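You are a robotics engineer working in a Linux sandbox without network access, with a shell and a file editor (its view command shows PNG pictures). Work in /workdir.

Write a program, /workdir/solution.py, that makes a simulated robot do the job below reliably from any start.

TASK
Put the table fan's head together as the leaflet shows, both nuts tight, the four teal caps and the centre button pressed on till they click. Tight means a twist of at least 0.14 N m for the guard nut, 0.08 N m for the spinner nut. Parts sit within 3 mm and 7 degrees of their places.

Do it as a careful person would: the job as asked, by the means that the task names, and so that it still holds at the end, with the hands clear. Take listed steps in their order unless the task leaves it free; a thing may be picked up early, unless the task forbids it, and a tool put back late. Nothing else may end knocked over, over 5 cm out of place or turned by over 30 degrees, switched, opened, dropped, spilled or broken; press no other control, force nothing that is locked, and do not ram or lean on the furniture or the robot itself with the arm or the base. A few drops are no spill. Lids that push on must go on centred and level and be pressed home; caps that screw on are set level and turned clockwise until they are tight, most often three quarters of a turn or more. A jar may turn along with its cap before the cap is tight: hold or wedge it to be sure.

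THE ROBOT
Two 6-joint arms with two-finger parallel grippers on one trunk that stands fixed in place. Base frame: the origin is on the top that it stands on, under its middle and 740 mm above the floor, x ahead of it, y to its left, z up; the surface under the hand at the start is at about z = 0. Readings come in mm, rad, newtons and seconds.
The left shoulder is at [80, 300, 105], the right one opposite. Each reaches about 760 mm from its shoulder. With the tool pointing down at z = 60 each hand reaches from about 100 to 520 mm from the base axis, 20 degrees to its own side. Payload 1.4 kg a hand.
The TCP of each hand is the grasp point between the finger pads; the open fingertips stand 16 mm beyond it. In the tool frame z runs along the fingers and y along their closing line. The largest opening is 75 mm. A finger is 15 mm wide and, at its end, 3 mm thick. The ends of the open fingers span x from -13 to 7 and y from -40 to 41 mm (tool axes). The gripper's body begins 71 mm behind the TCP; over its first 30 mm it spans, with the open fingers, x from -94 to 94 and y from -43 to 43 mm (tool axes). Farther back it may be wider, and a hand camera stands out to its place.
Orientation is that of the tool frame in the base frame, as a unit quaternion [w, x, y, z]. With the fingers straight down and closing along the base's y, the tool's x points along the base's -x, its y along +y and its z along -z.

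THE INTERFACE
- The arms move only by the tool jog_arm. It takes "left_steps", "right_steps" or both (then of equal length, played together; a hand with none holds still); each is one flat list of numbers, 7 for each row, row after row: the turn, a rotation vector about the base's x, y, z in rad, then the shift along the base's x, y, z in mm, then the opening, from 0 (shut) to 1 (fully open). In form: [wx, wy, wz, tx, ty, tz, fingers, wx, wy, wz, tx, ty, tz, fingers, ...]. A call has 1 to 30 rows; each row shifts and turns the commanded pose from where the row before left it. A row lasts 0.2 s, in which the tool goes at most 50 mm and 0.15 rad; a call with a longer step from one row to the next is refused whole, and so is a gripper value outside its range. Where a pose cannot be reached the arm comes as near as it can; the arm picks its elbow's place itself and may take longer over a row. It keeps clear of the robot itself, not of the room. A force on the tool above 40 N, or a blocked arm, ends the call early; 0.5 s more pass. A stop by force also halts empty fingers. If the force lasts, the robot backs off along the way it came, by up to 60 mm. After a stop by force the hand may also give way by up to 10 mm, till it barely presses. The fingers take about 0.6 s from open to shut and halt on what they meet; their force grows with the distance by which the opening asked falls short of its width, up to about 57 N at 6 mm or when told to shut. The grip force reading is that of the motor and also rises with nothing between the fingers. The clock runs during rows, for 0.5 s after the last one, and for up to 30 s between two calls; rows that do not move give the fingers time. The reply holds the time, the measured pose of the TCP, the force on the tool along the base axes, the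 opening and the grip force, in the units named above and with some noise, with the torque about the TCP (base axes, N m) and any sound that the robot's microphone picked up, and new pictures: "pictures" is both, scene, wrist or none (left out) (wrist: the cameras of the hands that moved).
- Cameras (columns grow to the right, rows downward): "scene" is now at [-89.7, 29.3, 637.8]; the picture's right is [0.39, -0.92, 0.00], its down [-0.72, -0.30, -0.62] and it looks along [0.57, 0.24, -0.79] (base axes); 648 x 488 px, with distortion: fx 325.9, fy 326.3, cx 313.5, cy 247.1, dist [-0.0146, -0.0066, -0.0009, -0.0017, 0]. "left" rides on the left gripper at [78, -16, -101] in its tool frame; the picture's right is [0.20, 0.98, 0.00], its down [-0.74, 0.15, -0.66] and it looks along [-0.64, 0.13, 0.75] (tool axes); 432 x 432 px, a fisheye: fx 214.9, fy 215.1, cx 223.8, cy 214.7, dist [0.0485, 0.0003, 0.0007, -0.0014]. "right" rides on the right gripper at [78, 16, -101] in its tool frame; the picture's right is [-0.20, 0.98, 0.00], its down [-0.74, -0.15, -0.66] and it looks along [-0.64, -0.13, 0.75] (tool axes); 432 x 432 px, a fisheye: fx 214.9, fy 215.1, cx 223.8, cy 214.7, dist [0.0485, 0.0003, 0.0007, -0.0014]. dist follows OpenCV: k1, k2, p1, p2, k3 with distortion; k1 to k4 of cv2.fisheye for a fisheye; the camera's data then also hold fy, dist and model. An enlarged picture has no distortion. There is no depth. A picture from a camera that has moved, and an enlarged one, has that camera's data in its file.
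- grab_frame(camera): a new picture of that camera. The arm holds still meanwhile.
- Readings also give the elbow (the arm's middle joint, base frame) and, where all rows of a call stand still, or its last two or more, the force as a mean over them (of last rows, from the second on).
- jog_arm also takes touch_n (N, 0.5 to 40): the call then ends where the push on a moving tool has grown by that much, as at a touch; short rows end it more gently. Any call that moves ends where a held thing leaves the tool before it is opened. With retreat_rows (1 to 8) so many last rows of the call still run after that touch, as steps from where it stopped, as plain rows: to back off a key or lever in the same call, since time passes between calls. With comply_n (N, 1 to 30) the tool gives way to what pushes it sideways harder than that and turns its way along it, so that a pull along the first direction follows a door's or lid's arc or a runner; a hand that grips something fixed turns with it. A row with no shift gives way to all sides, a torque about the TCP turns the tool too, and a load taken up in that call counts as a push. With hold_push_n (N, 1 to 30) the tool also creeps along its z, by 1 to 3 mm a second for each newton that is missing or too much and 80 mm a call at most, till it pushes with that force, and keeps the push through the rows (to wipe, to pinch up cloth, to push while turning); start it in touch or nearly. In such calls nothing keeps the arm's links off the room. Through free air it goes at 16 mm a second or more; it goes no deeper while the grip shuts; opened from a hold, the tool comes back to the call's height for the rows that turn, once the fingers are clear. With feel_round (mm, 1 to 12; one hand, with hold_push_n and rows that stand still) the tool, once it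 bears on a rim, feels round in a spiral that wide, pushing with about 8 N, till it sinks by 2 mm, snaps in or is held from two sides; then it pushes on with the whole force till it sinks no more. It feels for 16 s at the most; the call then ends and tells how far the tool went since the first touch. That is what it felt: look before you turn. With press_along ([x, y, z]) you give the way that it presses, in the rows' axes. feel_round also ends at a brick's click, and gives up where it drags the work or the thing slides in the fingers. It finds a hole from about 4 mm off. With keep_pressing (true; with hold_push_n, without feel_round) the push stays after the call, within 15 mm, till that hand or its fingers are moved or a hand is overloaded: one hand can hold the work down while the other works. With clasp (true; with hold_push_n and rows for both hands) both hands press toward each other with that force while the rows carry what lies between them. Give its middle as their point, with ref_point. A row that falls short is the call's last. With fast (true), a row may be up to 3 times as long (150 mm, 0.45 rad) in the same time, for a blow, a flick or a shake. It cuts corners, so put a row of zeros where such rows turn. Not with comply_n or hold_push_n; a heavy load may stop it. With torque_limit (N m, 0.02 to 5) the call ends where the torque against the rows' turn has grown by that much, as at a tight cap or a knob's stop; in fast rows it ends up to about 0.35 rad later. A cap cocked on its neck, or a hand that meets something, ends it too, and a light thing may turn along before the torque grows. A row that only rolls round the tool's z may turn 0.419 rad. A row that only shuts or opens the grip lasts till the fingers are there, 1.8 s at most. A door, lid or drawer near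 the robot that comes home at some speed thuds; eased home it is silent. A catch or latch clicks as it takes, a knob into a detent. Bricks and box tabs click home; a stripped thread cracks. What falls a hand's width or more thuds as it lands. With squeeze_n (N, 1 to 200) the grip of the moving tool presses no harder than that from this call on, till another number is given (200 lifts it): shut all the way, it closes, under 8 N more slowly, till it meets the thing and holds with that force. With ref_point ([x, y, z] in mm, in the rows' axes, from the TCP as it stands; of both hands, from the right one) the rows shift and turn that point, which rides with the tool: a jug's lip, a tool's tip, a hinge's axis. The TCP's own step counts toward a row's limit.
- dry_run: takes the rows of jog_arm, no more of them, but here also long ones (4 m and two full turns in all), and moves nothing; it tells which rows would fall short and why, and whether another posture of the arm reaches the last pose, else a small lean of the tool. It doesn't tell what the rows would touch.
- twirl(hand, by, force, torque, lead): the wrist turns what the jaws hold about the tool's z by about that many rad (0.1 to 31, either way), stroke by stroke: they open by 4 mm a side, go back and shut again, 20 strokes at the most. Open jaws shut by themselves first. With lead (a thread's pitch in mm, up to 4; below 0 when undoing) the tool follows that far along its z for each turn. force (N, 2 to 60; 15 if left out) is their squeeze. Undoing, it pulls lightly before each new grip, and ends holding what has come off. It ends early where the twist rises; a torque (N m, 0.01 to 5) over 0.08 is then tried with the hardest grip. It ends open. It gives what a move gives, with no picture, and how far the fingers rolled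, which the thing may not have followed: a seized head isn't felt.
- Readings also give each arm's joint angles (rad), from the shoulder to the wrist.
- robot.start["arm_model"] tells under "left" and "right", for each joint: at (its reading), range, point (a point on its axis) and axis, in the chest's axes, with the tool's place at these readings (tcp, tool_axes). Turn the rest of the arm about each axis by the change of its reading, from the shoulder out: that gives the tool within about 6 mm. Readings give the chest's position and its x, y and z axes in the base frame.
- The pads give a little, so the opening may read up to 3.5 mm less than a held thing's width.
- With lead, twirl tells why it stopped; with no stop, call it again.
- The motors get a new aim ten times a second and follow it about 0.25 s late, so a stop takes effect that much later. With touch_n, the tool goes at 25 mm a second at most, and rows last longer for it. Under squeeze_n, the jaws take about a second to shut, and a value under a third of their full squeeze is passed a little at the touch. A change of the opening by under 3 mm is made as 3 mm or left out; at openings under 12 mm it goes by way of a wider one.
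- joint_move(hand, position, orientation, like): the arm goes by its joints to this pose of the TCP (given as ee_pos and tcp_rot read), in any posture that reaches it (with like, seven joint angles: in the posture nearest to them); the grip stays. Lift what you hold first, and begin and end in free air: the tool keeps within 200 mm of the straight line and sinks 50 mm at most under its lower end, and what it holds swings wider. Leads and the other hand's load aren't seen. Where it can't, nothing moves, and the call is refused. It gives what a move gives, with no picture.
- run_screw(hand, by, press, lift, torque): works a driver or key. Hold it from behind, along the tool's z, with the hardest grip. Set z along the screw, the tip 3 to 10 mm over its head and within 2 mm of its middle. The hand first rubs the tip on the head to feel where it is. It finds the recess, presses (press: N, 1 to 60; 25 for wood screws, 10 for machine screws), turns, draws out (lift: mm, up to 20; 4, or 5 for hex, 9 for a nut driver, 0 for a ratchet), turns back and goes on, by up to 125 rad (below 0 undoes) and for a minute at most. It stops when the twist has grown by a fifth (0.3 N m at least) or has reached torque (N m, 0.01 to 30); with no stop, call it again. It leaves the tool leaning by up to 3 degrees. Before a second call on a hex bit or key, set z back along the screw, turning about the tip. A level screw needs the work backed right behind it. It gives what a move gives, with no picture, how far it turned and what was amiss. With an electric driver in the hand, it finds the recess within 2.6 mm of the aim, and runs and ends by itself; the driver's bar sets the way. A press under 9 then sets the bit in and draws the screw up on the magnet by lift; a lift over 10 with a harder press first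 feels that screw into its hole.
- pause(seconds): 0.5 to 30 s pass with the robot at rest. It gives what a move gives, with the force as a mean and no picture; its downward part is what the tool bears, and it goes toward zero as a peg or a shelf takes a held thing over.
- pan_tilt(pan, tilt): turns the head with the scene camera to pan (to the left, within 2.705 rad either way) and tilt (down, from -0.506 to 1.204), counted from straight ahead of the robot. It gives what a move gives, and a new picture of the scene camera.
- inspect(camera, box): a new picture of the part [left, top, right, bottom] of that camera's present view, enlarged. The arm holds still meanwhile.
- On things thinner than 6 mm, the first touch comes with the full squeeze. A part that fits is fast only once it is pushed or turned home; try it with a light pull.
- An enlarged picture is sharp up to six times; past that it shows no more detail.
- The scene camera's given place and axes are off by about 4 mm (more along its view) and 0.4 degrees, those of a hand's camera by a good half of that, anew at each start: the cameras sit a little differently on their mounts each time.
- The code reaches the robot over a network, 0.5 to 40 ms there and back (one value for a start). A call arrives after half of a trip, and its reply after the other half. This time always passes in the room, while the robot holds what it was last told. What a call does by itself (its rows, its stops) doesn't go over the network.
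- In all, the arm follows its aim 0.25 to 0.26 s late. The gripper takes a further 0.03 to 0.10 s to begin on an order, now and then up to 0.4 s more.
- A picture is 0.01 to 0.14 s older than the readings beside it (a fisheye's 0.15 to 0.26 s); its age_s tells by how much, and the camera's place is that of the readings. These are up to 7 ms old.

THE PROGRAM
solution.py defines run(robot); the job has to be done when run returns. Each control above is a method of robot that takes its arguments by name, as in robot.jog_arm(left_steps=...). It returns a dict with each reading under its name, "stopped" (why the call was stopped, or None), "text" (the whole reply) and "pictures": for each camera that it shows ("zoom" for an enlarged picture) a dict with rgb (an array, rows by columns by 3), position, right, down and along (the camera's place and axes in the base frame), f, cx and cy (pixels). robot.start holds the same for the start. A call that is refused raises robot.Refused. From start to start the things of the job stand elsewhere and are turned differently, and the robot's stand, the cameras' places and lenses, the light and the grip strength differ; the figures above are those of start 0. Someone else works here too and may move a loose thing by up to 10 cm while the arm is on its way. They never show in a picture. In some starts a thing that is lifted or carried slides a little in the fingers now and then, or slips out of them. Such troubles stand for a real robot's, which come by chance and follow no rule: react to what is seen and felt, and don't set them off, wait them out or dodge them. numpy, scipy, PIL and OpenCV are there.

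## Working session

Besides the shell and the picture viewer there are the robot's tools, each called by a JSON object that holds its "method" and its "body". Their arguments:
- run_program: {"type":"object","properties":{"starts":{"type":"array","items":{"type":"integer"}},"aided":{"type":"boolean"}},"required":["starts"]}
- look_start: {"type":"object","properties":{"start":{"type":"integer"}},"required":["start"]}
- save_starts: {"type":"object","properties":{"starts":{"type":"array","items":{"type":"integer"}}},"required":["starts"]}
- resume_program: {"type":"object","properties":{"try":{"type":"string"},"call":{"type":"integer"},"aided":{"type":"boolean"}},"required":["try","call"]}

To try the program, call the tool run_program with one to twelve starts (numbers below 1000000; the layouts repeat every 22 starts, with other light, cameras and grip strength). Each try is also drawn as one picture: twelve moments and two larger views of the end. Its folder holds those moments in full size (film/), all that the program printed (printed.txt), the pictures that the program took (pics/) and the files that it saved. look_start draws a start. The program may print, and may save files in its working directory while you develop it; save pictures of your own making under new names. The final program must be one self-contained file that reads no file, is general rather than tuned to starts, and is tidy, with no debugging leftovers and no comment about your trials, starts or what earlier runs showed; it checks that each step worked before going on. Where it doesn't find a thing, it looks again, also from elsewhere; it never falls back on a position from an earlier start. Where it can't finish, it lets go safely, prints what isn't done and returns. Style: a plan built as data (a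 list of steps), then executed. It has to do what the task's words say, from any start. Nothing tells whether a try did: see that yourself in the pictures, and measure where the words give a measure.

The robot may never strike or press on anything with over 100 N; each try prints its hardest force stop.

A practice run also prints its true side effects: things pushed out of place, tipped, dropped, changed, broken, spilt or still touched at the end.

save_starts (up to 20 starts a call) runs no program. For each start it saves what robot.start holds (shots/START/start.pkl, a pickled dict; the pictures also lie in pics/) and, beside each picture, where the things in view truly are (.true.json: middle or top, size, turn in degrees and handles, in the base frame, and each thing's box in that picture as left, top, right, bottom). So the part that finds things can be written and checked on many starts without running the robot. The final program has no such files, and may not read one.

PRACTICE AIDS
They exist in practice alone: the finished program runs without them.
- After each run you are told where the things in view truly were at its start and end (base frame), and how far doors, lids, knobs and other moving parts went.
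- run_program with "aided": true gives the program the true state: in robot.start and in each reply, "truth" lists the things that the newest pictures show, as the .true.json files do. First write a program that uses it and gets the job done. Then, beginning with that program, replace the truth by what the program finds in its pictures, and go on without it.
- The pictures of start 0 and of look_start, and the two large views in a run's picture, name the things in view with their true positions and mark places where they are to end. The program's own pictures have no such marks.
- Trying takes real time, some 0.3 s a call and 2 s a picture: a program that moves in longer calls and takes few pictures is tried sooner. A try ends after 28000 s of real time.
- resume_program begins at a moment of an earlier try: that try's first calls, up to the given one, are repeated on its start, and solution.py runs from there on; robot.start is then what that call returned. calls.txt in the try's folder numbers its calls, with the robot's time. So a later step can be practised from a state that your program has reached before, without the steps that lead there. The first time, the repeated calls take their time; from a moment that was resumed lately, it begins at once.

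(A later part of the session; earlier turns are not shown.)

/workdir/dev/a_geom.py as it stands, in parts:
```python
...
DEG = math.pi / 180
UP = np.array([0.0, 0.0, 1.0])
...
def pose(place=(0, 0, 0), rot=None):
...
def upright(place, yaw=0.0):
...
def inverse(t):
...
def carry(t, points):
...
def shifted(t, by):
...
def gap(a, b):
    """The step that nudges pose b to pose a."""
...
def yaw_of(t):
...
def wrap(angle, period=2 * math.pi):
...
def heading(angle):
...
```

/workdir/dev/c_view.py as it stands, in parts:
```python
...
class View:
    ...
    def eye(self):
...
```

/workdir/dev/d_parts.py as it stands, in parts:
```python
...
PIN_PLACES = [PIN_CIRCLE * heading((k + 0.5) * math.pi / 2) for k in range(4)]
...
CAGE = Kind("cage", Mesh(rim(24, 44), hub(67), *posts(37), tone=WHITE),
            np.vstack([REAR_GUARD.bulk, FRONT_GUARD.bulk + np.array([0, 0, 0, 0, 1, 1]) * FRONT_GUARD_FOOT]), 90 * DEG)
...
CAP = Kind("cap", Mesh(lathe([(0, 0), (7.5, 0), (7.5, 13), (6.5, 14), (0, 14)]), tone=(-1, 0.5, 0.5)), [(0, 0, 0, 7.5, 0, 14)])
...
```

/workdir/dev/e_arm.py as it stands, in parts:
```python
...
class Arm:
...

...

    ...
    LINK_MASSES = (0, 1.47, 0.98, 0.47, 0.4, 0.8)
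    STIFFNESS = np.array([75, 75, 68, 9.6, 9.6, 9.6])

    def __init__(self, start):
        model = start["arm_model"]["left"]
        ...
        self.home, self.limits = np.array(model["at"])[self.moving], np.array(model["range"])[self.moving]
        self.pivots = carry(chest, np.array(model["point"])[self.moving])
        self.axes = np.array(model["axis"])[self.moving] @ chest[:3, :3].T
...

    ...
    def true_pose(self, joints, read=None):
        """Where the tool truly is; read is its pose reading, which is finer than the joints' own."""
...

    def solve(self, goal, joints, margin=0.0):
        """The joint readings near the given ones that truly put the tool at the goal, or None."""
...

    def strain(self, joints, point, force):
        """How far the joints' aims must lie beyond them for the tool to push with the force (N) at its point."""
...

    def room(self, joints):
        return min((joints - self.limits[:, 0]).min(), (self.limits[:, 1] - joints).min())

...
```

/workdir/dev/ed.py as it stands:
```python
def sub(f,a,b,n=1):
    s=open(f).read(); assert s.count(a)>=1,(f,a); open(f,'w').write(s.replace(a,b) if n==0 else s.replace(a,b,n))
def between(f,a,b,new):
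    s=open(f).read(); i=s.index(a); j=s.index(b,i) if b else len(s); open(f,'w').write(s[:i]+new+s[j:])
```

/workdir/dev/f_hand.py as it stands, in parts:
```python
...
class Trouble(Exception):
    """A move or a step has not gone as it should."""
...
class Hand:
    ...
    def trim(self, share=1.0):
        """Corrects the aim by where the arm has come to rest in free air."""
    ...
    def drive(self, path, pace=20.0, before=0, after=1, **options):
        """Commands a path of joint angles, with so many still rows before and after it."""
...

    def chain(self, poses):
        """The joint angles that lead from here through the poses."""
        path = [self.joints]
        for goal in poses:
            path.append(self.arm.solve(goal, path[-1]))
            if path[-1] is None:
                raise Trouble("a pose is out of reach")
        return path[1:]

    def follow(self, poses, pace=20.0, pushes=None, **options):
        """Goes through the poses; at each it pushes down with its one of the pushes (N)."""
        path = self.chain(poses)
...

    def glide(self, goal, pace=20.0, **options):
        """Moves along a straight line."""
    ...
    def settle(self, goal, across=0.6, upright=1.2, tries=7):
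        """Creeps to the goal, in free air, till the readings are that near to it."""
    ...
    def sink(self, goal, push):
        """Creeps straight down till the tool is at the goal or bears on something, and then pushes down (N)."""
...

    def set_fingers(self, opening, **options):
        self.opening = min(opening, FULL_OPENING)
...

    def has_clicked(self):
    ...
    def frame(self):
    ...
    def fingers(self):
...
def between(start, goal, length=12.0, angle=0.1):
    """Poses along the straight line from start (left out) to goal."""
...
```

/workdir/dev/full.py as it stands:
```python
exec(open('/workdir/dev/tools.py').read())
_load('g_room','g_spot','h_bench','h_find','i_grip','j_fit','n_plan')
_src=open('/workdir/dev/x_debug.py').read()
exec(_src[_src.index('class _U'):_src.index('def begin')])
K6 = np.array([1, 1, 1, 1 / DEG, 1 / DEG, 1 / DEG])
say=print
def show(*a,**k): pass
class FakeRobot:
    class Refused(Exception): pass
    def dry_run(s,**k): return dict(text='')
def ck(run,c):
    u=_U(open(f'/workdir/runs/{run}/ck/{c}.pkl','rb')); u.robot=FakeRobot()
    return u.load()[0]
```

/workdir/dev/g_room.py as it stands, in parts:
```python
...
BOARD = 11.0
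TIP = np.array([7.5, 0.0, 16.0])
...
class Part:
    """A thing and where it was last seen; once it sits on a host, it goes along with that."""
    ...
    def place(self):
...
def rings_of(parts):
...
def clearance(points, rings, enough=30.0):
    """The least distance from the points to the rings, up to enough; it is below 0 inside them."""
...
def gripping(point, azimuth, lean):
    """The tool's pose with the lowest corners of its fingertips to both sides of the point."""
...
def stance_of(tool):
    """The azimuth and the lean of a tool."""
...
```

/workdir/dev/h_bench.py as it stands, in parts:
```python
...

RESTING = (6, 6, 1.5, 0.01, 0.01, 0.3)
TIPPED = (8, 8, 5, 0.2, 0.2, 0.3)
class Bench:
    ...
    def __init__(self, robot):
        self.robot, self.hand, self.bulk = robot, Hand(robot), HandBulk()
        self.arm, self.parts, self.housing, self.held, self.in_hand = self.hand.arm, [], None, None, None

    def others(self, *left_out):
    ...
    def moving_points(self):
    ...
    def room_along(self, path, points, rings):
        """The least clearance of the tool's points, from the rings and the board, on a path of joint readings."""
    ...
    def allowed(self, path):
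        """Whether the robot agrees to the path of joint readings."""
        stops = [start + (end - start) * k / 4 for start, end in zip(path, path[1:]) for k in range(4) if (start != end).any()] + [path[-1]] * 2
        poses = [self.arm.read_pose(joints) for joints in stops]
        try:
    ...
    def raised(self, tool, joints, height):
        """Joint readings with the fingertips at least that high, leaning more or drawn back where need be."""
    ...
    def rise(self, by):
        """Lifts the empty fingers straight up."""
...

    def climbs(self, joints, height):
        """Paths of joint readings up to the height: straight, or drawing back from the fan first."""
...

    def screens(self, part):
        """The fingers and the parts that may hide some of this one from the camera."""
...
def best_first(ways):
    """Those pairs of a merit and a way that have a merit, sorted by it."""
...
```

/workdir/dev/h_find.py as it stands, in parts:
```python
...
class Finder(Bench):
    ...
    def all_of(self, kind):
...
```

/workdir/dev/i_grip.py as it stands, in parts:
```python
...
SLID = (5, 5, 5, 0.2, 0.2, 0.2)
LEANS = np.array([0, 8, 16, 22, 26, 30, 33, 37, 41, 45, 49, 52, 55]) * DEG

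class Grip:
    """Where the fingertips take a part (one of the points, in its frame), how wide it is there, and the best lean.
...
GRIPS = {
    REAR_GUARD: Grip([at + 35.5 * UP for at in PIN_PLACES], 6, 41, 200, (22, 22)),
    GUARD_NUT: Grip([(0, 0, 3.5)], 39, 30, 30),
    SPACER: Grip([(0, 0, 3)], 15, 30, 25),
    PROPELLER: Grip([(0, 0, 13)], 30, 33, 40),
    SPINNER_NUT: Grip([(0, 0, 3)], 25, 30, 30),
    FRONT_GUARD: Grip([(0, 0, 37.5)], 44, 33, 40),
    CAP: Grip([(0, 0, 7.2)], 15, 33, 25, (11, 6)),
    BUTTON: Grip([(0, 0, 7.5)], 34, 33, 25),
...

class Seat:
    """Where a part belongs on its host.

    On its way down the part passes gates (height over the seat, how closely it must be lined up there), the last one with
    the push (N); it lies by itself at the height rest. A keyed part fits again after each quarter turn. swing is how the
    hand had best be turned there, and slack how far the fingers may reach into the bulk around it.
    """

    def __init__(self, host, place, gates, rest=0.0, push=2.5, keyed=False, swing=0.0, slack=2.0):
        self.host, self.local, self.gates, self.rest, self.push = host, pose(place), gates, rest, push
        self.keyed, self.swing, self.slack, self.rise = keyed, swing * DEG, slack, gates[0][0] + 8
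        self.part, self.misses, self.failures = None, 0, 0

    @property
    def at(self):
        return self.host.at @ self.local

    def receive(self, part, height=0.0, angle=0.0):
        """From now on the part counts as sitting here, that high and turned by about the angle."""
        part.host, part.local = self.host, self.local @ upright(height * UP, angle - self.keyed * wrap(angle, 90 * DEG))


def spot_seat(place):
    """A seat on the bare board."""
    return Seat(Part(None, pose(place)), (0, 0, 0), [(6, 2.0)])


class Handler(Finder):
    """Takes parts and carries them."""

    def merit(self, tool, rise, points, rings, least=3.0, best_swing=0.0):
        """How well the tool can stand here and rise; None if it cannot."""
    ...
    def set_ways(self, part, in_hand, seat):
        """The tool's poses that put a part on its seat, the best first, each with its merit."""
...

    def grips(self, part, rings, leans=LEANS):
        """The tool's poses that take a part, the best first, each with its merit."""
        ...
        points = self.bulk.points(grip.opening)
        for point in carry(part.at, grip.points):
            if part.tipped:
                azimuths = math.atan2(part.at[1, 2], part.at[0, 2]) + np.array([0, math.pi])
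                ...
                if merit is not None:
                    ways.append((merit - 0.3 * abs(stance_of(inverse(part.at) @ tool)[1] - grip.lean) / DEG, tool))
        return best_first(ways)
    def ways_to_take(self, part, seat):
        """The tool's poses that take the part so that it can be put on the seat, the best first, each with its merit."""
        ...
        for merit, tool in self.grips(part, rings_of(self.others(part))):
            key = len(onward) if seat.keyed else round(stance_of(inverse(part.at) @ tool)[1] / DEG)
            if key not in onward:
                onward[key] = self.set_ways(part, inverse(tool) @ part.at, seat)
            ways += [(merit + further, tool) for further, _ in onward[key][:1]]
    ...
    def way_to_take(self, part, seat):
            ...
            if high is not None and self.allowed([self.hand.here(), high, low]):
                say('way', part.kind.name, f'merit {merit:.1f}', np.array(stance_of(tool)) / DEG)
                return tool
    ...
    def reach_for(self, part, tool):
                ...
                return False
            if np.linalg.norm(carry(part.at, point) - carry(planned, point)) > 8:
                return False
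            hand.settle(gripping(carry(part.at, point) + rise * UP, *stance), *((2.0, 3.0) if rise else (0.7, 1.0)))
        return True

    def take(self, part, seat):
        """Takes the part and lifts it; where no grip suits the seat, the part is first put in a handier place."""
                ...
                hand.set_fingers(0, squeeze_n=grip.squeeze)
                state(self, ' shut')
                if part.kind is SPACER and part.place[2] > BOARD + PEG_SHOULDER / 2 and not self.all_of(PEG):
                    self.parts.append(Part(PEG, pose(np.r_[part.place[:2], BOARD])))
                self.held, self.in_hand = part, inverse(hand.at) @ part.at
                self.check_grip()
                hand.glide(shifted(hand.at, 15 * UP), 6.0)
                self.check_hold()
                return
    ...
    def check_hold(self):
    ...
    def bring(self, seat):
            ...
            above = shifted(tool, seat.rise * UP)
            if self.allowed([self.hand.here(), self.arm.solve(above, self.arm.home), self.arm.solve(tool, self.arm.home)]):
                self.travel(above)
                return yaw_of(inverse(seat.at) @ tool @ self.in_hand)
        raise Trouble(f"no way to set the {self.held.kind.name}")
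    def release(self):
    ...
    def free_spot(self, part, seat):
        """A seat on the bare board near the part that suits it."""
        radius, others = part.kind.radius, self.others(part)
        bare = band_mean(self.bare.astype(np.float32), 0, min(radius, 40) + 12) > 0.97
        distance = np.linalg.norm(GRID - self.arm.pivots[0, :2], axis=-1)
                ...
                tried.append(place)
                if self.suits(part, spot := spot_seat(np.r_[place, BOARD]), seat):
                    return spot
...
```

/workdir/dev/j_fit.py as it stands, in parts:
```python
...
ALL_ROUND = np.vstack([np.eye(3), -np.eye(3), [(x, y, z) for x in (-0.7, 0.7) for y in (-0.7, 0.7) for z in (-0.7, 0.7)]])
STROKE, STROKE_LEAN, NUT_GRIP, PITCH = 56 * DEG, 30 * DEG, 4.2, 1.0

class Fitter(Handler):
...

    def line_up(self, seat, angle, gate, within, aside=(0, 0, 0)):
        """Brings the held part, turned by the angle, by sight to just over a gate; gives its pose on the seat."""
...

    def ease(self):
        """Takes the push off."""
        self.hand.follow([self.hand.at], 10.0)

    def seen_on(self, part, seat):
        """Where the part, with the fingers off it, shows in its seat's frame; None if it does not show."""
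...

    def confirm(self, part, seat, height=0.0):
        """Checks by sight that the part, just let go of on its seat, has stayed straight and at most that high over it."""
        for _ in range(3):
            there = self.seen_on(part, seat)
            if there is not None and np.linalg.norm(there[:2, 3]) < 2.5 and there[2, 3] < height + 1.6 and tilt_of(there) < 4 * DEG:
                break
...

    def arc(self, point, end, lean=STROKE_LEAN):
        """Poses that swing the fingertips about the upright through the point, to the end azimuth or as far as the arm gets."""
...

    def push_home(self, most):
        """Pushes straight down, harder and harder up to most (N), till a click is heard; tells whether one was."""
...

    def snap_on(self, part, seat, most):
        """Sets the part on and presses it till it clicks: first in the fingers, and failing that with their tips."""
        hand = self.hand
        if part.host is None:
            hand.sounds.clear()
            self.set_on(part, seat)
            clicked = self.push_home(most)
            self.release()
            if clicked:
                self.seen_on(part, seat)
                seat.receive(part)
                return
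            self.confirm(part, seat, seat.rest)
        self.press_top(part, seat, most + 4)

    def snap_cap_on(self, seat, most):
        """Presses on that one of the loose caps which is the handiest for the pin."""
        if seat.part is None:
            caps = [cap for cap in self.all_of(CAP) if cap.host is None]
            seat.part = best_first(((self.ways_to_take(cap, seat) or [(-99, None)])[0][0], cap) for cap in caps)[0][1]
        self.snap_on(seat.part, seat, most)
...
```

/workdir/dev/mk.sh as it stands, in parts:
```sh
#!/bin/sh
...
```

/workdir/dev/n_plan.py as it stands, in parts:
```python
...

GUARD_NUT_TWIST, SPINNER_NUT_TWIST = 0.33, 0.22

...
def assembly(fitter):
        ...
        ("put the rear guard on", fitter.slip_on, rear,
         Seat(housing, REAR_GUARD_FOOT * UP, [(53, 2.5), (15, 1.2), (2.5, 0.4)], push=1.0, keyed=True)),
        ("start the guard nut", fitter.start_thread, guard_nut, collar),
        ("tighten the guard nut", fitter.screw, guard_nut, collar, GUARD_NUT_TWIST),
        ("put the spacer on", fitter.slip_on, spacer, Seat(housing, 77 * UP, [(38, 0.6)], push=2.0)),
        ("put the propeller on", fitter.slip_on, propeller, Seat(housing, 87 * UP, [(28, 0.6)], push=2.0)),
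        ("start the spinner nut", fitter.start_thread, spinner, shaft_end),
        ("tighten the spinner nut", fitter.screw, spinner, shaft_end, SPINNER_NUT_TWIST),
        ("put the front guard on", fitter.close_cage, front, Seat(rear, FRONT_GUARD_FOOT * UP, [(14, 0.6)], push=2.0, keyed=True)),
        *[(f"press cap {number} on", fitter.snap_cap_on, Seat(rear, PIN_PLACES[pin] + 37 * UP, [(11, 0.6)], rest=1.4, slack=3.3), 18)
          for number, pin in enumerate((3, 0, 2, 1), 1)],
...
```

```bash
cd /workdir/dev; cat > /tmp/e.py <<'E'
exec(open('ed.py').read())
# ---- arm
sub('e_arm.py','''    STIFFNESS = np.array([75, 75, 68, 9.6, 9.6, 9.6])
''','''    STIFFNESS = np.array([75, 75, 68, 9.6, 9.6, 9.6])
    ELBOW_STRETCHED, RESERVE = 0.3, np.array([0, 0, 0.25, 0, 0, 0])
''')
sub('e_arm.py','''        self.pivots = carry(chest''','''        self.limits[2, 0] = self.ELBOW_STRETCHED
        self.pivots = carry(chest''')
between('e_arm.py','    def solve(self','    def strain(','''    def nearest(self, goal, joints):
        """The joint readings near the given ones that truly put the tool nearest to the goal, and how far off it stays."""
        aim = inverse(self.base_seat) @ goal @ inverse(self.hand_seat)
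        low, high = self.limits.T
        bend, lever = self.bend(joints), np.array([1, 1, 1, 200, 200, 200])
        for attempt in range(30):
            links, axes, pivots = self.links(joints + bend)
            here = links[5] @ self.tool
            miss = gap(aim, here) * lever
            if miss @ miss < 4e-4:
                break
            slope = np.c_[np.cross(axes, here[:3, 3] - pivots), axes] * lever
            pull = slope @ miss
            slope[(joints <= low) & (pull < 0) | (joints >= high) & (pull > 0)] = 0
            step = np.linalg.solve(slope @ slope.T + (1 + 0.02 * miss @ miss) * np.eye(6), slope @ miss)
            joints, before = np.clip(joints + step * min(1, 0.5 / max(np.abs(step).max(), 1e-9)), low, high), joints
            if attempt > 3 and np.abs(joints - before).max() < 1e-4 * math.sqrt(miss @ miss):
                break
        return joints + bend - self.bend(joints), math.sqrt(miss @ miss)

    def solve(self, goal, joints, margin=0.0):
        """The joint readings near the given ones that truly put the tool at the goal, with the margin to spare, or None."""
        joints, off = self.nearest(goal, joints)
        return joints if off < 0.1 and self.room(joints) >= margin else None

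''')
sub('e_arm.py','min((joints - self.limits[:, 0]).min(),','min((joints - self.limits[:, 0] - self.RESERVE).min(),')
# ---- hand
between('f_hand.py','    def chain(self','    def follow(','''    def chain(self, poses):
        """The joint angles that lead from here through the poses, as nearly as the arm gets to them."""
        path = [self.joints]
        for goal in poses:
            joints, off = self.arm.nearest(goal, path[-1])
            if off > 8:
                raise Trouble("a pose is out of reach")
            path.append(joints)
        return path[1:]

''')
sub('f_hand.py','''    def set_fingers(''','''    def ease(self):
        """Takes any push off."""
        self.drive([self.here()], 10.0)

    def set_fingers(''')
# ---- bench
between('h_bench.py','    def climbs(self','    def screens(','''    def arches(self, ends, points, rings, wanted):
        """Paths up, across and down between the ends, each with how far it falls short of the wanted clearance."""
        for height in (0, 60, 90, 120, 150, 175, 200, 230):
            up, down = (self.raised(self.arm.true_pose(joints), joints, height) for joints in ends)
            if up is not None and down is not None:
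                legs = zip(([ends[0], up], [up, down], [down, ends[1]]), (wanted[0], FREE, wanted[1]))
                yield max((least - self.room_along(leg, points, rings)) / max(1.5, least - 3) for leg, least in legs), [ends[0], up, down, ends[1]]

    def detours(self, ends, points, rings, wanted):
        """Paths between the ends, found by random steps from both; once in the open, they stay there."""
        trees, dice = [[([joints], least)] for joints, least in zip(ends, wanted)], np.random.default_rng(0)
        for count in range(1200):
            tree, other = trees[count % 2], trees[1 - count % 2]
            path, least = max((tree[k] for k in dice.integers(len(tree), size=2)), key=lambda branch: branch[1])
            tool, step = self.arm.true_pose(path[-1]), dice.normal([0, 0, 1, 0, 0]) * dice.choice([0.4, 1.0]) * [30, 30, 25, 0.3, 0.1]
            azimuth, lean = stance_of(tool) + step[3:]
            joints = self.arm.solve(gripping(carry(tool, TIP) + step[:3], azimuth, np.clip(lean, 0, 65 * DEG)), path[-1], 0.02)
            if joints is not None and self.room_along([path[-1], joints], points, rings) >= least:
                path, least = path + [joints], np.clip(self.room_along([joints, joints], points, rings) - 1, least, FREE)
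                tree.append((path, least))
                rest, also = other[dice.integers(len(other))]
                if min(least, also) == FREE and self.room_along([joints, rest[-1]], points, rings) >= FREE:
                    yield (path + rest[::-1])[::1 - 2 * (count % 2)]

    def travel(self, goal):
        """Takes the hand to the goal over, or else round, whatever stands between."""
        ends = [self.hand.here(), self.arm.solve(goal, self.arm.home, -0.2)]
        if ends[1] is None:
            raise Trouble("a pose is out of reach")
        points, rings = self.moving_points(), rings_of(self.others())
        rooms = [self.room_along([joints, joints], points, rings) for joints in ends]
        wanted = [min(FREE, room - 0.2 * abs(room) - 0.3) for room in (rooms[0], max(rooms[1], -2.0))]

        def paths():
            arches = []
            for lack, path in self.arches(ends, points, rings, wanted):
                arches.append((-lack, path))
                if lack <= 0:
                    yield path
            say('detour', [round(float(way[0]), 2) for way in arches])
            yield from itertools.islice(self.detours(ends, points, rings, wanted), 5)
            say('tight travel')
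            yield from (path for merit, path in best_first(arches) if -1 < merit < 0)

        path = next(filter(self.allowed, paths()), None)
        if path is None:
            raise Trouble("no free way for the hand")
        self.hand.trim(0.5)
        self.hand.drive(path[1:], 22.0 if self.held else 35.0, after=0)
        self.hand.rest()
        self.hand.trim(0.4)

''')
sub('h_bench.py','RESTING = (','FREE = 12.0\nRESTING = (')
E
python /tmp/e.py; head -12 a_geom.py; grep -n 'self.ease()' *.py | wc -l
cat > /tmp/a.py <<'E'
exec(open('/workdir/dev/full.py').read())
np.set_printoptions(precision=2,suppress=True,linewidth=200)
import time,itertools
def an(run,c,si):
    b=ck(run,c); h=b.hand; b.arm.limits[2,0]=0.3
    steps=assembly(b); _,_,part,seat=steps[si][:4]
    ways=b.set_ways(b.held,b.in_hand,seat)
    goal=shifted(ways[0][1],seat.rise*UP)
    ends=[h.here(),b.arm.solve(goal,b.arm.home)]
    points,rings=b.moving_points(),rings_of(b.others())
    rooms = [b.room_along([joints, joints], points, rings) for joints in ends]
    wanted = [min(FREE, room - 0.2 * abs(room) - 0.3) for room in (rooms[0], max(rooms[1], -2.0))]
    print([round(l,1) for l,_ in b.arches(ends,points,rings,wanted)])
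    t=time.time()
    for p in itertools.islice(b.detours(ends,points,rings,wanted),2):
        print(time.time()-t,len(p))
        for j in p: T=b.arm.true_pose(j); print('  ',carry(T,TIP),np.array(stance_of(T))/DEG, round(b.room_along([j,j],points,rings)))
    print(time.time()-t)
an('038_start4',717,7); an('038_start13',373,4)
E
python /tmp/a.py
```

```text
"""Puts the head of a table fan together with the left arm and its hand camera.

Lengths are in mm and angles in rad; a pose is a 4 x 4 matrix.
"""
import math

import cv2
import numpy as np
from scipy.spatial.transform import Rotation

DEG = math.pi / 180
UP = np.array([0.0, 0.0, 1.0])
5
[np.float64(2.1), np.float64(2.1), np.float64(1.9), np.float64(1.3), np.float64(1.1), np.float64(1.2), np.float64(1.3), np.float64(1.1)]
0.39644813537597656 6
   [167.51  36.92  60.27] [-67.99  31.61] 9
   [171.28  32.96 101.28] [-66.19  28.54] 30
   [171.14  52.65  94.07] [-59.4   31.01] 30
   [496.35 132.47 217.72] [-34.18  32.3 ] 30
   [500.11 114.97 188.12] [-46.57  29.29] 30
   [487.77  83.7  166.34] [-70.06  33.1 ] 8
0.5336315631866455 8
   [167.51  36.92  60.27] [-67.99  31.61] 9
   [171.28  32.96 101.28] [-66.19  28.54] 30
   [171.14  52.65  94.07] [-59.4   31.01] 30
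   [218.65  92.26 134.91] [-97.27  31.3 ] 30
   [476.5  119.37 213.48] [-4.29 29.46] 30
   [496.35 132.47 217.72] [-34.18  32.3 ] 30
   [500.11 114.97 188.12] [-46.57  29.29] 30
   [487.77  83.7  166.34] [-70.06  33.1 ] 8
0.5405659675598145
[np.float64(1.6), np.float64(1.6), np.float64(1.5), np.float64(1.5), np.float64(1.5), np.float64(1.6), np.float64(1.5), np.float64(1.5)]
3.803643226623535 13
   [618.02 193.29  46.5 ] [-55.31  37.03] 19
   [586.73 211.69  66.48] [-62.82  40.01] 17
   [578.95 219.83  71.48] [-53.47  42.31] 13
   [622.45 204.19  82.93] [-30.03  45.44] 22
   [602.05 244.26  94.01] [-16.49  45.42] 23
   [610.66 243.42 119.15] [-36.19  44.36] 19
   [491.24 210.24 243.62] [-36.15  50.11] 30
   [485.85 176.05 211.3 ] [-30.88  47.99] 30
   [493.86 174.09 209.62] [-47.01  49.61] 30
   [508.52 121.27 179.66] [-40.45  34.98] 30
   [511.99 120.27 178.15] [-36.94  35.01] 30
   [542.27 126.54 157.15] [-46.23  33.78] 21
   [503.16  98.13 149.72] [-24.48  37.35] 8
4.543983697891235 16
   [618.02 193.29  46.5 ] [-55.31  37.03] 19
   [586.73 211.69  66.48] [-62.82  40.01] 17
   [578.95 219.83  71.48] [-53.47  42.31] 13
   [622.45 204.19  82.93] [-30.03  45.44] 22
   [602.05 244.26  94.01] [-16.49  45.42] 23
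   [610.66 243.42 119.15] [-36.19  44.36] 19
   [403.07 183.04 273.93] [-64.07  39.67] 30
   [461.16 173.43 249.06] [-35.04  42.14] 30
   [467.22 169.14 234.92] [-26.45  41.74] 30
   [458.35 175.27 206.65] [-28.44  41.97] 30
   [488.49 196.27 218.5 ] [-49.15  32.86] 30
   [497.11 149.04 204.33] [-36.5   31.43] 30
   [496.52 125.01 192.44] [-32.15  32.3 ] 30
   [511.99 120.27 178.15] [-36.94  35.01] 30
   [542.27 126.54 157.15] [-46.23  33.78] 21
   [503.16  98.13 149.72] [-24.48  37.35] 8
4.560262441635132
```

```bash
cd /workdir/dev; cat > /tmp/e.py <<'E'
exec(open('ed.py').read())
sub('a_geom.py','import math\n','import itertools\nimport math\n')
sub('h_bench.py','''                    yield (path + rest[::-1])[::1 - 2 * (count % 2)]
''','''                    yield self.shortened((path + rest[::-1])[::1 - 2 * (count % 2)], points, rings)

    def shortened(self, path, points, rings):
        """The path without those corners that can be cut freely."""
        short = path[:1]
        for corner, beyond in zip(path[1:], path[2:]):
            if self.room_along([short[-1], beyond], points, rings) < FREE:
                short.append(corner)
        return short + path[-1:]
''')
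sub('h_bench.py','''        stops = [start + (end - start) * k / 4 for start, end in zip(path, path[1:]) for k in range(4) if (start != end).any()] + [path[-1]] * 2
''','''        shares = np.arange(0, 1, 1 / np.clip(28 // len(path), 1, 4))
        stops = [start + (end - start) * share for start, end in zip(path, path[1:]) for share in shares] + [path[-1]] * 2
''')
sub('h_bench.py','''self.hand.drive(path[1:], 22.0 if self.held else 35.0, after=0)''','''self.hand.drive(path[1:], 12.0 if len(path) > 4 else 22.0 if self.held else 35.0, after=0)''')
# ---- grips
sub('i_grip.py','45, 49, 52, 55])','45, 49, 52, 55, 57.5, 61])')
sub('i_grip.py','at + 35.5 * UP','at + 36.7 * UP')
sub('i_grip.py','PROPELLER: Grip([(0, 0, 13)], 30','PROPELLER: Grip([(0, 0, 13), (0, 0, 16)], 30')
sub('i_grip.py','SPINNER_NUT: Grip([(0, 0, 3)], 25, 30, 30)','SPINNER_NUT: Grip([(0, 0, 3)], 25, 37, 30)')
sub('i_grip.py','CAP: Grip([(0, 0, 7.2)], 15','CAP: Grip([(0, 0, 7.2), (0, 0, 9.2)], 15')
between('i_grip.py','class Seat:','class Handler','''class Seat:
    """Where a part belongs on its host.

    On its way down the part passes gates (height over the seat, how closely it must be lined up there) with the push (N);
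    it lies by itself at the height rest, and from the height drop on it may be let go. turns are the angles at which
    it fits, if not at all; swing is how the hand had best be turned there.
    """

    def __init__(self, host, place, gates, rest=0.0, drop=None, push=2.0, turns=(), swing=0.0):
        self.host, self.local, self.gates, self.rest, self.drop, self.push = host, pose(place), gates, rest, drop or rest, push
        self.turns, self.swing, self.rise = np.array(turns) * DEG, swing * DEG, gates[0][0] + 8
        self.keyed, self.part, self.failures = bool(turns), None, 0

    @property
    def at(self):
        return self.host.at @ self.local

    def receive(self, part, height=0.0, angle=0.0):
        """From now on the part counts as sitting here, that high and turned by about the angle."""
        part.host, part.local = self.host, self.local @ upright(height * UP, angle - self.keyed * wrap(angle, 90 * DEG))


def spot_seat(at, turns=()):
    """A seat on the bare board."""
    return Seat(Part(None, at), (0, 0, 0), [(6, 2.0)], turns=turns)


''')
between('i_grip.py','    def merit(self','    def grips(self','''    def merit(self, tool, rise, points, rings, least=3.0, best_swing=0.0, margin=0.03):
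        """How well the tool can stand here and rise; None if it cannot."""
        merit = 0.0
        for height in (rise, 0):
            joints = self.arm.solve(shifted(tool, height * UP), self.arm.home, margin)
            if joints is None:
                return None
            merit += 12 * min(self.arm.room(joints), 0.25)
        there, rings = carry(tool, points), rings[rings[:, 5] > carry(tool, TIP)[2] - 1]
        low = there[np.linalg.norm(there - carry(tool, TIP), axis=1) > 60, 2].min() - BOARD
        room = min(low, *(clearance(there + height * UP, rings, 12) for height in (0, 15, 30, 50, 75)))
        swing = wrap(stance_of(tool)[0] - self.arm.bearing(tool[:3, 3]))
        return merit + room - (4.5 if best_swing else 1.5) * abs(swing - best_swing) if room > least else None

    def set_ways(self, part, in_hand, seat):
        """The tool's poses that put a part on its seat, the best first, each with its merit; one in the hand needs less to spare."""
        turns, ease = seat.turns, float(self.held is part)
        if not seat.keyed:
            turns = self.arm.bearing(seat.at[:3, 3]) - stance_of(seat.at @ inverse(in_hand))[0] + np.arange(-75, 76, 7.5) * DEG
        rings = rings_of(self.others(part))
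        points, rings = self.bulk.points(GRIPS[part.kind].parting), rings[rings[:, 5] > seat.at[2, 3] + 2]
        ways = []
        for tool in (seat.at @ upright(seat.drop * UP, angle) @ inverse(in_hand) for angle in turns):
            merit = self.merit(tool, seat.rise - seat.drop, points, rings, -1 - 2 * ease, seat.swing, 0.03 - 0.15 * ease)
            view = clearance(np.linspace(carry(tool, TIP), (tool @ self.hand.mount)[:3, 3], 30)[4:] - 7 * UP, rings, 4.0)
            if merit is not None and view > -3 - 3 * ease:
                ways.append((merit + 1.5 * (view - 4), shifted(tool, -seat.drop * UP)))
        return best_first(ways)

''')
sub('i_grip.py','''                    ways.append((merit - 0.3 * abs(stance_of(inverse(part.at) @ tool)[1] - grip.lean) / DEG, tool))''',
'''                    ways.append((merit - 0.3 * abs(stance_of(inverse(part.at) @ tool)[1] - grip.lean) / DEG - 1.5 * higher, tool))''')
sub('i_grip.py','''        for point in carry(part.at, grip.points):
''','''        for point, higher in zip(carry(part.at, grip.points), grip.points[:, 2] - grip.points[0, 2]):
''')
sub('i_grip.py','''            key = len(onward) if seat.keyed else round(stance_of(inverse(part.at) @ tool)[1] / DEG)
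''','''            in_part = inverse(part.at) @ tool
            key = len(onward) if seat.keyed else (round(stance_of(in_part)[1] / DEG), round(carry(in_part, TIP)[2]))
''')
sub('i_grip.py','self.set_ways(part, inverse(tool) @ part.at, seat)','self.set_ways(part, inverse(in_part), seat)')
sub('i_grip.py','''say('way', part.kind.name, f'merit {merit:.1f}', np.array(stance_of(tool)) / DEG)''','''say('way', part.kind.name, f'merit {merit:.1f}', np.array(stance_of(tool)) / DEG, f'elbow {low[2]:.2f} z {carry(tool, TIP)[2] - part.place[2]:.1f}')''')
sub('i_grip.py','''            if np.linalg.norm(carry(part.at, point) - carry(planned, point)) > 8:
                return False
            hand.settle(gripping(carry(part.at, point) + rise * UP, *stance), *((2.0, 3.0) if rise else (0.7, 1.0)))
''','''            goal = gripping(carry(part.at, point) + rise * UP, *stance)
            if np.linalg.norm(carry(part.at, point) - carry(planned, point)) > 8 or self.arm.solve(goal, hand.joints, -0.15) is None:
                return False
            hand.settle(goal, *((2.0, 3.0) if rise else (0.7, 1.0)))
''')
sub('i_grip.py','''                state(self, ' shut')
''','''                state(self, ' shut')
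                if abs(hand.width - grip.width + 1) > 3:
                    hand.set_fingers(grip.opening)
                    self.rise(22)
                    continue
                self.came_from = part.at
''')
sub('i_grip.py','''self.arm.solve(above, self.arm.home), self.arm.solve(tool, self.arm.home)]):''','''self.arm.nearest(above, self.arm.home)[0], self.arm.nearest(tool, self.arm.home)[0]]):''')
sub('i_grip.py','''                self.travel(above)
''','''                say('bring', np.array(stance_of(tool)) / DEG, self.arm.nearest(tool, self.arm.home)[0])
                self.travel(above)
''')
sub('i_grip.py','''        """A seat on the bare board near the part that suits it."""
        radius, others = part.kind.radius, self.others(part)
''','''        """A seat on the bare board that suits the part: for a big one, the place that it came from."""
        radius, others = part.kind.radius, self.others(part)
        if radius > 60 and self.held is part:
            return spot_seat(upright(np.r_[self.came_from[:2, 3], BOARD], yaw_of(self.came_from)), (0,))
''')
sub('i_grip.py','spot_seat(np.r_[place, BOARD])','spot_seat(pose(np.r_[place, BOARD]))')
sub('h_bench.py','''self.arm, self.parts, self.housing, self.held, self.in_hand = self.hand.arm, [], None, None, None''','''self.arm, self.parts, self.housing = self.hand.arm, [], None
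        self.held, self.in_hand, self.came_from = None, None, None''')
# ---- fitting
sub('j_fit.py','STROKE, STROKE_LEAN, NUT_GRIP, PITCH = 56 * DEG, 30 * DEG, 4.2, 1.0','STROKE, PITCH = 56 * DEG, 1.0')
between('j_fit.py','    def line_up(self','    def seen_on(self','''    def line_up(self, seat, angle, gate, within):
        """Brings the held part, turned by the angle, by sight to just over a gate; gives its pose on the seat."""
        for tries_left in range(4, -1, -1):
            home = self.seen_seat(seat, self.check_hold()) @ upright((0, 0, 0), angle)
            if not seat.keyed:
                home = home @ upright((0, 0, 0), yaw_of(inverse(home) @ self.held.at))
            miss = gap(self.held.at, home @ pose(gate * UP))
            say(' miss', miss * K6)
            off, height = math.hypot(*miss[:2]), miss[2]
            if math.hypot(*miss[3:5]) > 6 * DEG:
                raise Trouble(f"the {self.held.kind.name} has slid in the fingers")
            if not tries_left or off < within * (1.8 - tries_left / 5) and 0 < height < 4.5 and np.linalg.norm(miss[3:]) < 1.5 * DEG:
                return home
            height = 5.0 if off > within + 1.5 or height < 0.5 else min(max(height - 1.5, 2.2), 3.0)
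            self.hand.settle(home @ pose((gate + height) * UP) @ inverse(self.in_hand), 0.7 * within, 1.5, 5)

    def feel(self, seat, home, depth):
        """Slides the held part to and fro across its place on the seat, till it sinks by about the depth."""
        hand, drift, top = self.hand, np.zeros(3), self.hand.at[2, 3]
        level = (inverse(home) @ hand.at @ self.in_hand)[2, 3]
        for count in range(10):
            aside = (2.2 + 0.2 * count) * heading(2.7 * count)
            part = shifted(home @ upright((level - 0.5) * UP, seat.keyed * 2.5 * DEG * math.sin(1.9 * count)), drift + aside)
            hand.follow([part @ inverse(self.in_hand)], 1.0, [0.7 * seat.push], after=0)
            off = (hand.at @ self.in_hand - home)[:3, 3]
            say('  feel', off, 'aside', aside[:2], 'drift', drift[:2], f'yaw {yaw_of(inverse(home) @ hand.at @ self.in_hand) / DEG:.1f}', hand.force)
            if hand.at[2, 3] < top - 0.7 * depth:
                break
            drift[:2] -= 0.3 * off[:2]

    def let_down(self, seat, home, gate, floor):
        """Lets the held part down through a gate as far as the floor; tells whether it then shows below the gate."""
        hand, depth = self.hand, min(3.5, gate - floor)

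        def tool(height):
            return home @ pose(height * UP) @ inverse(self.in_hand)

        hand.sink(tool(gate - depth), seat.push)
        for tries_left in range(3, -1, -1):
            there = inverse(self.seen_seat(seat, self.check_hold())) @ self.held.at
            state(self, f' over {there[:3, 3]} yaw {wrap(yaw_of(there), 90 * DEG) / DEG:.1f}')
            home = self.held.at @ inverse(there) @ upright((0, 0, 0), yaw_of(there) - seat.keyed * wrap(yaw_of(there), 90 * DEG))
            if there[2, 3] < gate - depth / 2:
                break
            if not tries_left or np.linalg.norm(there[:2, 3]) > 5:
                hand.ease()
                hand.settle(tool(gate + 6), 2.0, 1.5)
                return False
            self.feel(seat, home, depth)
        if there[2, 3] > floor + 4:
            hand.glide(tool(floor + 3), 4.0)
        if there[2, 3] > floor + 1 and floor == seat.drop:
            hand.sink(tool(floor), seat.push)
        return True

    def set_on(self, part, seat):
        """Takes the part and lets it down on its seat; it stays in the fingers."""
        if self.held is part and (seat.failures % 2 == 0 or not self.set_ways(part, self.in_hand, seat)):
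            self.move_aside(part, seat)
        seat.failures += 1
        if self.held is not part:
            self.take(part, seat)
        angle = self.bring(seat)
        for (gate, within), floor in zip(seat.gates, [below + 3 for below, _ in seat.gates[1:]] + [seat.drop]):
            if not any(self.let_down(seat, self.line_up(seat, angle, gate, within), gate, floor) for _ in range(2)):
                raise Trouble(f"the {part.kind.name} does not go on")

''')
s=open('j_fit.py').read().replace('self.ease()','self.hand.ease()'); open('j_fit.py','w').write(s)
between('j_fit.py','    def arc(self','    def push_home(','''    def arc(self, tool_at, end):
        """The tool's poses, given by their azimuth, from here to the end azimuth or as far as the arm gets."""
        poses, joints, start = [], self.hand.joints, stance_of(self.hand.at)[0]
        for azimuth in np.linspace(start, end, 1 + math.ceil(abs(end - start) / 0.135 + 1e-6))[1:]:
            joints = self.arm.solve(tool_at(azimuth), joints, 0.03)
            if joints is not None:
                poses.append(tool_at(azimuth))
            elif poses:
                break
            else:
                joints = self.hand.joints
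        return poses

    def start_thread(self, nut, seat):
        """Sets the nut on its thread and turns it till it holds against a light pull."""
        hand, bearing = self.hand, self.arm.bearing(seat.at[:3, 3])
        self.set_on(nut, seat)
        first, axis = hand.at, pose(nut.place)

        def tool_at(azimuth):
            return axis @ upright((0, 0, 0), azimuth - stance_of(first)[0]) @ inverse(axis) @ first

        for _ in range(3):
            poses = [hand.at] + self.arc(tool_at, bearing - STROKE)
            hand.follow(poses, 12.0, [3.0] * len(poses))
            hand.rest()
            state(self, ' started')
            hand.ease()
            low = hand.at
            hand.follow([low], 10.0, [-1.3], after=2)
            hand.rest()
            state(self, ' pulled')
            if hand.at[2, 3] - low[2, 3] < 3:
                hand.follow([low])
                self.release()
                seat.receive(nut, seat.rest)
                return
            self.hand.ease()
            hand.follow(self.arc(lambda azimuth: shifted(tool_at(azimuth), 8 * UP), bearing + seat.swing))
            if not self.let_down(seat, self.line_up(seat, 0.0, *seat.gates[-1]), seat.gates[-1][0], seat.drop):
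                break
        raise Trouble(f"the {nut.kind.name} does not catch its thread")

    def screw(self, nut, seat, twist):
        """Runs the nut down its thread, stroke by stroke, and tightens it with the twist (N m)."""
        hand, bearing, grip = self.hand, self.arm.bearing(nut.place), GRIPS[nut.kind]
        height, stiff, hand.opening = (inverse(seat.at) @ nut.at)[2, 3], False, grip.opening

        def tool_at(azimuth):
            return gripping(seat.at[:3, 3] + (height + 3.5) * UP - 2.5 * heading(azimuth), azimuth, grip.lean)

        azimuth = np.clip(stance_of(hand.at)[0], bearing - 40 * DEG, bearing + 40 * DEG)
        self.travel(shifted(tool_at(azimuth), 16 * UP))
        hand.settle(tool_at(azimuth), 1.5, 2.0)
        for stroke in range(50):
            hand.opening = grip.opening
            hand.follow(self.arc(tool_at, bearing + (0.5 if stiff else 1) * STROKE), 30.0, before=1)
            if stiff or stroke % 4 == 0:
                hand.rest()
                hand.trim(0.5)
                there = self.seen_on(nut, seat)
                height = height if there is None else max(there[2, 3], 0.0)
            if stiff and height < 1.3:
                if self.tighten(tool_at, twist):
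                    hand.set_fingers(grip.opening)
                    self.rise(22)
                    seat.receive(nut)
                    return
                stiff = False
            else:
                hand.opening = 0.0
                hand.follow(self.arc(tool_at, bearing - STROKE), 30.0, before=1, after=2, squeeze_n=14, torque_limit=0.6 * twist)
                state(self, f' stroke {stroke}')
                stiff, height = bool(hand.stopped), max(0.0, height - PITCH * STROKE / math.pi)
            seat.receive(nut, height)
        raise Trouble(f"the {nut.kind.name} does not get tight")

    def tighten(self, tool_at, twist):
        """Turns on in small steps till the twist is felt, as the mean of three of them; tells whether it was."""
        hand, felt, azimuth = self.hand, [0.0, 0.0], stance_of(self.hand.at)[0]
        hand.settle(tool_at(azimuth), 1.0, 1.2)
        hand.set_fingers(0, squeeze_n=45)
        width = hand.width
        for step in range(1, 16):
            hand.follow([tool_at(azimuth - step * 4 * DEG)], 10.0, [0.7], after=2)
            felt.append(hand.moment[2])
            say('  twist', step * 4, f'{(azimuth - stance_of(hand.at)[0]) / DEG:.1f}', hand.moment, hand.width, hand.tip)
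            if np.mean(felt[-3:]) > twist or hand.width < width - 1.5:
                break
        hand.ease()
        return np.mean(felt[-3:]) > twist

''')
between('j_fit.py','    def snap_on(self','    def snap_cap_on(','''    def snap_on(self, part, seat, most):
        """Sets the part on and presses it till it clicks: in the fingers where they have room, or else with their tips."""
        hand = self.hand
        if part.host is None:
            hand.sounds.clear()
            self.set_on(part, seat)
            down = hand.at @ pose((seat.rest - seat.drop) * UP @ hand.at[:3, :3])
            if self.merit(down, 0, self.bulk.points(hand.width), rings_of(self.others()), -1.0, margin=-0.2) is not None:
                hand.sink(down, seat.push)
                self.push_home(most)
            hand.ease()
            self.release()
            if hand.has_clicked():
                self.seen_on(part, seat)
                seat.receive(part)
                return
            self.confirm(part, seat, seat.rest, seat.drop)
        self.press_top(part, seat, most + 4)

''')
sub('j_fit.py','def confirm(self, part, seat, height=0.0):','def confirm(self, part, seat, height=0.0, highest=0.0):')
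sub('j_fit.py','there[2, 3] < height + 1.6','there[2, 3] < highest + 1.6')
sub('j_fit.py','''has stayed straight and at most that high over it."""''','''has stayed straight and not too high; it then counts as that high."""''')
sub('n_plan.py','GUARD_NUT_TWIST, SPINNER_NUT_TWIST = 0.33, 0.22','GUARD_NUT_TWIST, SPINNER_NUT_TWIST = 0.33, 0.21\nQUARTERS = (0, 90, 180, 270)')
sub('n_plan.py','push=1.0, keyed=True','push=1.0, turns=QUARTERS')
sub('n_plan.py','[(14, 0.6)], push=2.0, keyed=True','[(14, 0.6)], push=1.5, turns=QUARTERS')
sub('n_plan.py','[(38, 0.6)], push=2.0','[(38, 0.6)]')
sub('n_plan.py','[(28, 0.6)], push=2.0','[(28, 0.6)]')
sub('n_plan.py','rest=1.4, slack=3.3','rest=1.4, drop=6.0')
E
python /tmp/e.py; grep -n 'ease' j_fit.py | wc -l; cat > /tmp/a.py <<'E'
exec(open('/workdir/dev/full.py').read())
np.set_printoptions(precision=2,suppress=True,linewidth=200)
import time
for run,c in (('038_start8',642),('038_start19',698),('038_start1',570)):
    b=ck(run,c); b.arm.limits[2,0]=0.3; cage=b.all_of(CAGE)[0]; cap=b.all_of(CAP)[1]
    for pin in (3,0,2,1):
        seat=Seat(cage, PIN_PLACES[pin] + 37 * UP, [(11, 0.6)], rest=1.4, drop=6.0); t=time.time()
        w=b.ways_to_take(cap,seat)
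        if not w: print(run,pin,'none'); continue
        m,tool=w[0]; sw=b.set_ways(cap,inverse(tool)@cap.at,seat); T=sw[0][1]
        j=b.arm.nearest(T,b.arm.home)[0]
        inf=b.merit(shifted(T,1.4*UP),0,b.bulk.points(14),rings_of(b.others(cap)),-1.0,margin=-0.2)
        print(run,pin,round(m,1),'lean',round(stance_of(tool)[1]/DEG),'z',round(carry(tool,TIP)[2]-cap.place[2],1),'swing',round((stance_of(T)[0]-b.arm.bearing(seat.at[:3,3]))/DEG),'elbow',round(j[2],2),len(sw),'infingers',inf,f'{time.time()-t:.1f}s')
E
python /tmp/a.py
```

```text
10
038_start8 3 9.8 lean 49 z 7.2 swing 38 elbow 0.82 1 infingers 4.262715453097728 3.3s
038_start8 0 23.0 lean 37 z 7.2 swing -15 elbow 1.01 7 infingers 5.846253537370784 2.4s
038_start8 2 24.0 lean 33 z 7.2 swing -45 elbow 1.12 17 infingers 5.338456042987781 2.7s
038_start8 1 27.8 lean 33 z 7.2 swing -23 elbow 1.61 19 infingers 7.860537955563235 2.4s
038_start19 3 16.2 lean 49 z 7.2 swing 45 elbow 0.84 2 infingers 4.176452264948628 3.1s
038_start19 0 24.4 lean 33 z 7.2 swing -8 elbow 1.04 8 infingers 6.263343765009601 2.8s
038_start19 2 24.7 lean 33 z 7.2 swing 60 elbow 1.06 19 infingers 4.530349651978495 2.8s
038_start19 1 28.0 lean 33 z 7.2 swing -23 elbow 1.7 21 infingers 7.956686162783676 2.5s
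038_start1 3 14.0 lean 52 z 7.2 swing 45 elbow 0.86 2 infingers None 2.9s
038_start1 0 24.2 lean 33 z 7.2 swing -8 elbow 0.95 7 infingers 6.255506528558893 2.0s
038_start1 2 24.4 lean 37 z 7.2 swing 60 elbow 1.07 18 infingers 5.226415332974554 2.6s
038_start1 1 27.9 lean 33 z 7.2 swing -22 elbow 1.65 21 infingers 7.887802260742317 2.6s
```

```bash
cd /workdir/dev; cat > /tmp/e.py <<'E'
exec(open('ed.py').read())
sub('i_grip.py','30)[4:] - 7 * UP, rings','30)[4:] - seat.drop * UP, rings')
sub('j_fit.py','hand.at @ pose((seat.rest - seat.drop) * UP @ hand.at[:3, :3])','shifted(hand.at, (seat.rest - seat.drop) * UP)')
between('j_fit.py','    def start_thread(','    def screw(','''    def start_thread(self, nut, seat):
        """Sets the nut on its thread, turns it, and checks that it then holds against a light pull."""
        hand, bearing = self.hand, self.arm.bearing(seat.at[:3, 3])
        self.set_on(nut, seat)
        first, axis = hand.at, pose(nut.place)
        poses = [first] + self.arc(lambda azimuth: axis @ upright((0, 0, 0), azimuth - stance_of(first)[0]) @ inverse(axis) @ first, bearing - STROKE)
        hand.follow(poses, 12.0, [3.0] * len(poses))
        hand.rest()
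        state(self, ' started')
        hand.ease()
        low = hand.at
        hand.follow([low], 10.0, [-1.3], after=2)
        hand.rest()
        state(self, ' pulled')
        caught = hand.at[2, 3] - low[2, 3] < 3
        if not caught and self.shown_on(seat)[2, 3] > seat.rest + 2:
            raise Trouble(f"the {nut.kind.name} does not catch its thread")
        hand.follow([low])
        self.release()
        seat.receive(nut, seat.rest)

''')
sub('j_fit.py','''    def line_up(self''','''    def shown_on(self, seat):
        """Where the held part shows in the seat's frame."""
        return inverse(self.seen_seat(seat, self.check_hold())) @ self.held.at

    def line_up(self''')
sub('j_fit.py','''            there = inverse(self.seen_seat(seat, self.check_hold())) @ self.held.at
''','''            there = self.shown_on(seat)
''')
E
python /tmp/e.py; cat > x6.py <<'E'

JOBS = {'14': (159, 'put the rear guard on'), '12': (650, 'put the front guard on'), '19': (698, 'press cap 2 on'), '8': (642, 'press cap 2 on'),
        '6': (377, 'tighten the spinner nut'), '13': (336, None), '2': (430, 'tighten the spinner nut'), '4': (704, 'put the front guard on')}
def run(robot):
    for start, (call, last) in JOBS.items():
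        line = open(f'/workdir/runs/038_start{start}/calls.txt').read().split('\n')[call - 1].split()
        if abs(float(line[1]) - robot.start['t']) < 0.3:
            return resume(robot, '038_start' + start, call, last)
    print('no job', robot.start['t'])
E
sub(){ python - "$@" <<'E'
import sys
exec(open('/workdir/dev/ed.py').read()); sub(*sys.argv[1:])
E
}
sub x_debug.py "    return b, name" "    b.arm.limits[2, 0] = 0.3; b.came_from = getattr(b, 'came_from', None)
    return b, name"
sh mk.sh x6.py; head -3 /workdir/runs/038_start14/calls.txt; sed -n 159p /workdir/runs/038_start14/calls.txt
```

```text
1 1.1 s pause
2 1.1 s grab_frame
3 1.2 s dry_run
159 141.9 s inspect
```

```bash
cd /workdir/dev; cat > /tmp/e.py <<'E'
exec(open('ed.py').read())
sub('j_fit.py','''        self.set_on(nut, seat)
        first, axis''','''        if self.held is not nut or np.linalg.norm(carry(inverse(seat.at), (hand.at @ self.in_hand)[:3, 3] - seat.rest * UP)) > 4:
            self.set_on(nut, seat)
        first, axis''')
sub('j_fit.py','''seat.rest + 2:
            raise''','''seat.rest + 2:
            hand.glide(shifted(low, 12 * UP), 4.0)
            raise''')
E
python /tmp/e.py; sh mk.sh x6.py; python -c "import ast;ast.parse(open('/workdir/solution.py').read())"
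```

```text
(no output)
```

{"method": "resume_program", "body": {"try": "038_start14", "call": 159}}

```text
start 14: the program ran to its end; ended at 219 s after 72 calls; force stops 0; side effects: none; picture: runs/042_start14/film.png
truly, at the start (base frame, mm): rear guard middle [775.0, 83.0, 35.0], turned 180.0 degrees; shaft spacer middle [535.0, 260.0, 24.0], turned -180.0 degrees; fan propeller middle [642.0, 231.0, 21.0], turned 180.0 degrees; front guard middle [289.0, 111.0, 32.0], turned -168.0 degrees; guard nut middle [519.0, 205.0, 17.0], turned -178.0 degrees; spinner nut middle [423.0, 133.0, 20.0], turned 27.0 degrees; guard cap middle [385.0, 253.0, 18.0], turned -20.0 degrees; guard cap middle [435.0, 175.0, 18.0], turned -64.0 degrees; guard cap middle [305.0, 237.0, 18.0], turned 3.0 degrees; guard cap middle [434.0, 224.0, 18.0], turned 157.0 degrees; centre button middle [161.0, 91.0, 18.0], turned -2.0 degrees; fan job board middle [510.0, 145.0, 21.0], turned 180.0 degrees; fan housing middle [510.0, 100.0, 69.0], turned 180.0 degrees; fan head leaflet middle [583.0, -147.0, 133.0], turned -177.0 degrees
truly, at the end (base frame, mm): rear guard middle [510.0, 100.0, 97.0], turned 180.0 degrees; shaft spacer middle [535.0, 260.0, 24.0], turned 180.0 degrees; fan propeller middle [642.0, 231.0, 21.0], turned 180.0 degrees; front guard middle [289.0, 111.0, 32.0], turned -168.0 degrees; guard nut middle [469.0, 267.0, 17.0], turned -171.0 degrees; spinner nut middle [390.0, 203.0, 20.0], turned 35.0 degrees; guard cap middle [385.0, 253.0, 18.0], turned -20.0 degrees; guard cap middle [413.0, 289.0, 18.0], turned -64.0 degrees; guard cap middle [305.0, 237.0, 18.0], turned 3.0 degrees; guard cap middle [434.0, 224.0, 18.0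], turned 157.0 degrees; centre button middle [161.0, 91.0, 18.0], turned -2.0 degrees; fan housing middle [510.0, 100.0, 69.0], turned 180.0 degrees; fan job board middle [510.0, 145.0, 21.0], turned 180.0 degrees; fan head leaflet middle [583.0, -147.0, 133.0], turned -177.0 degrees
[27] []
```

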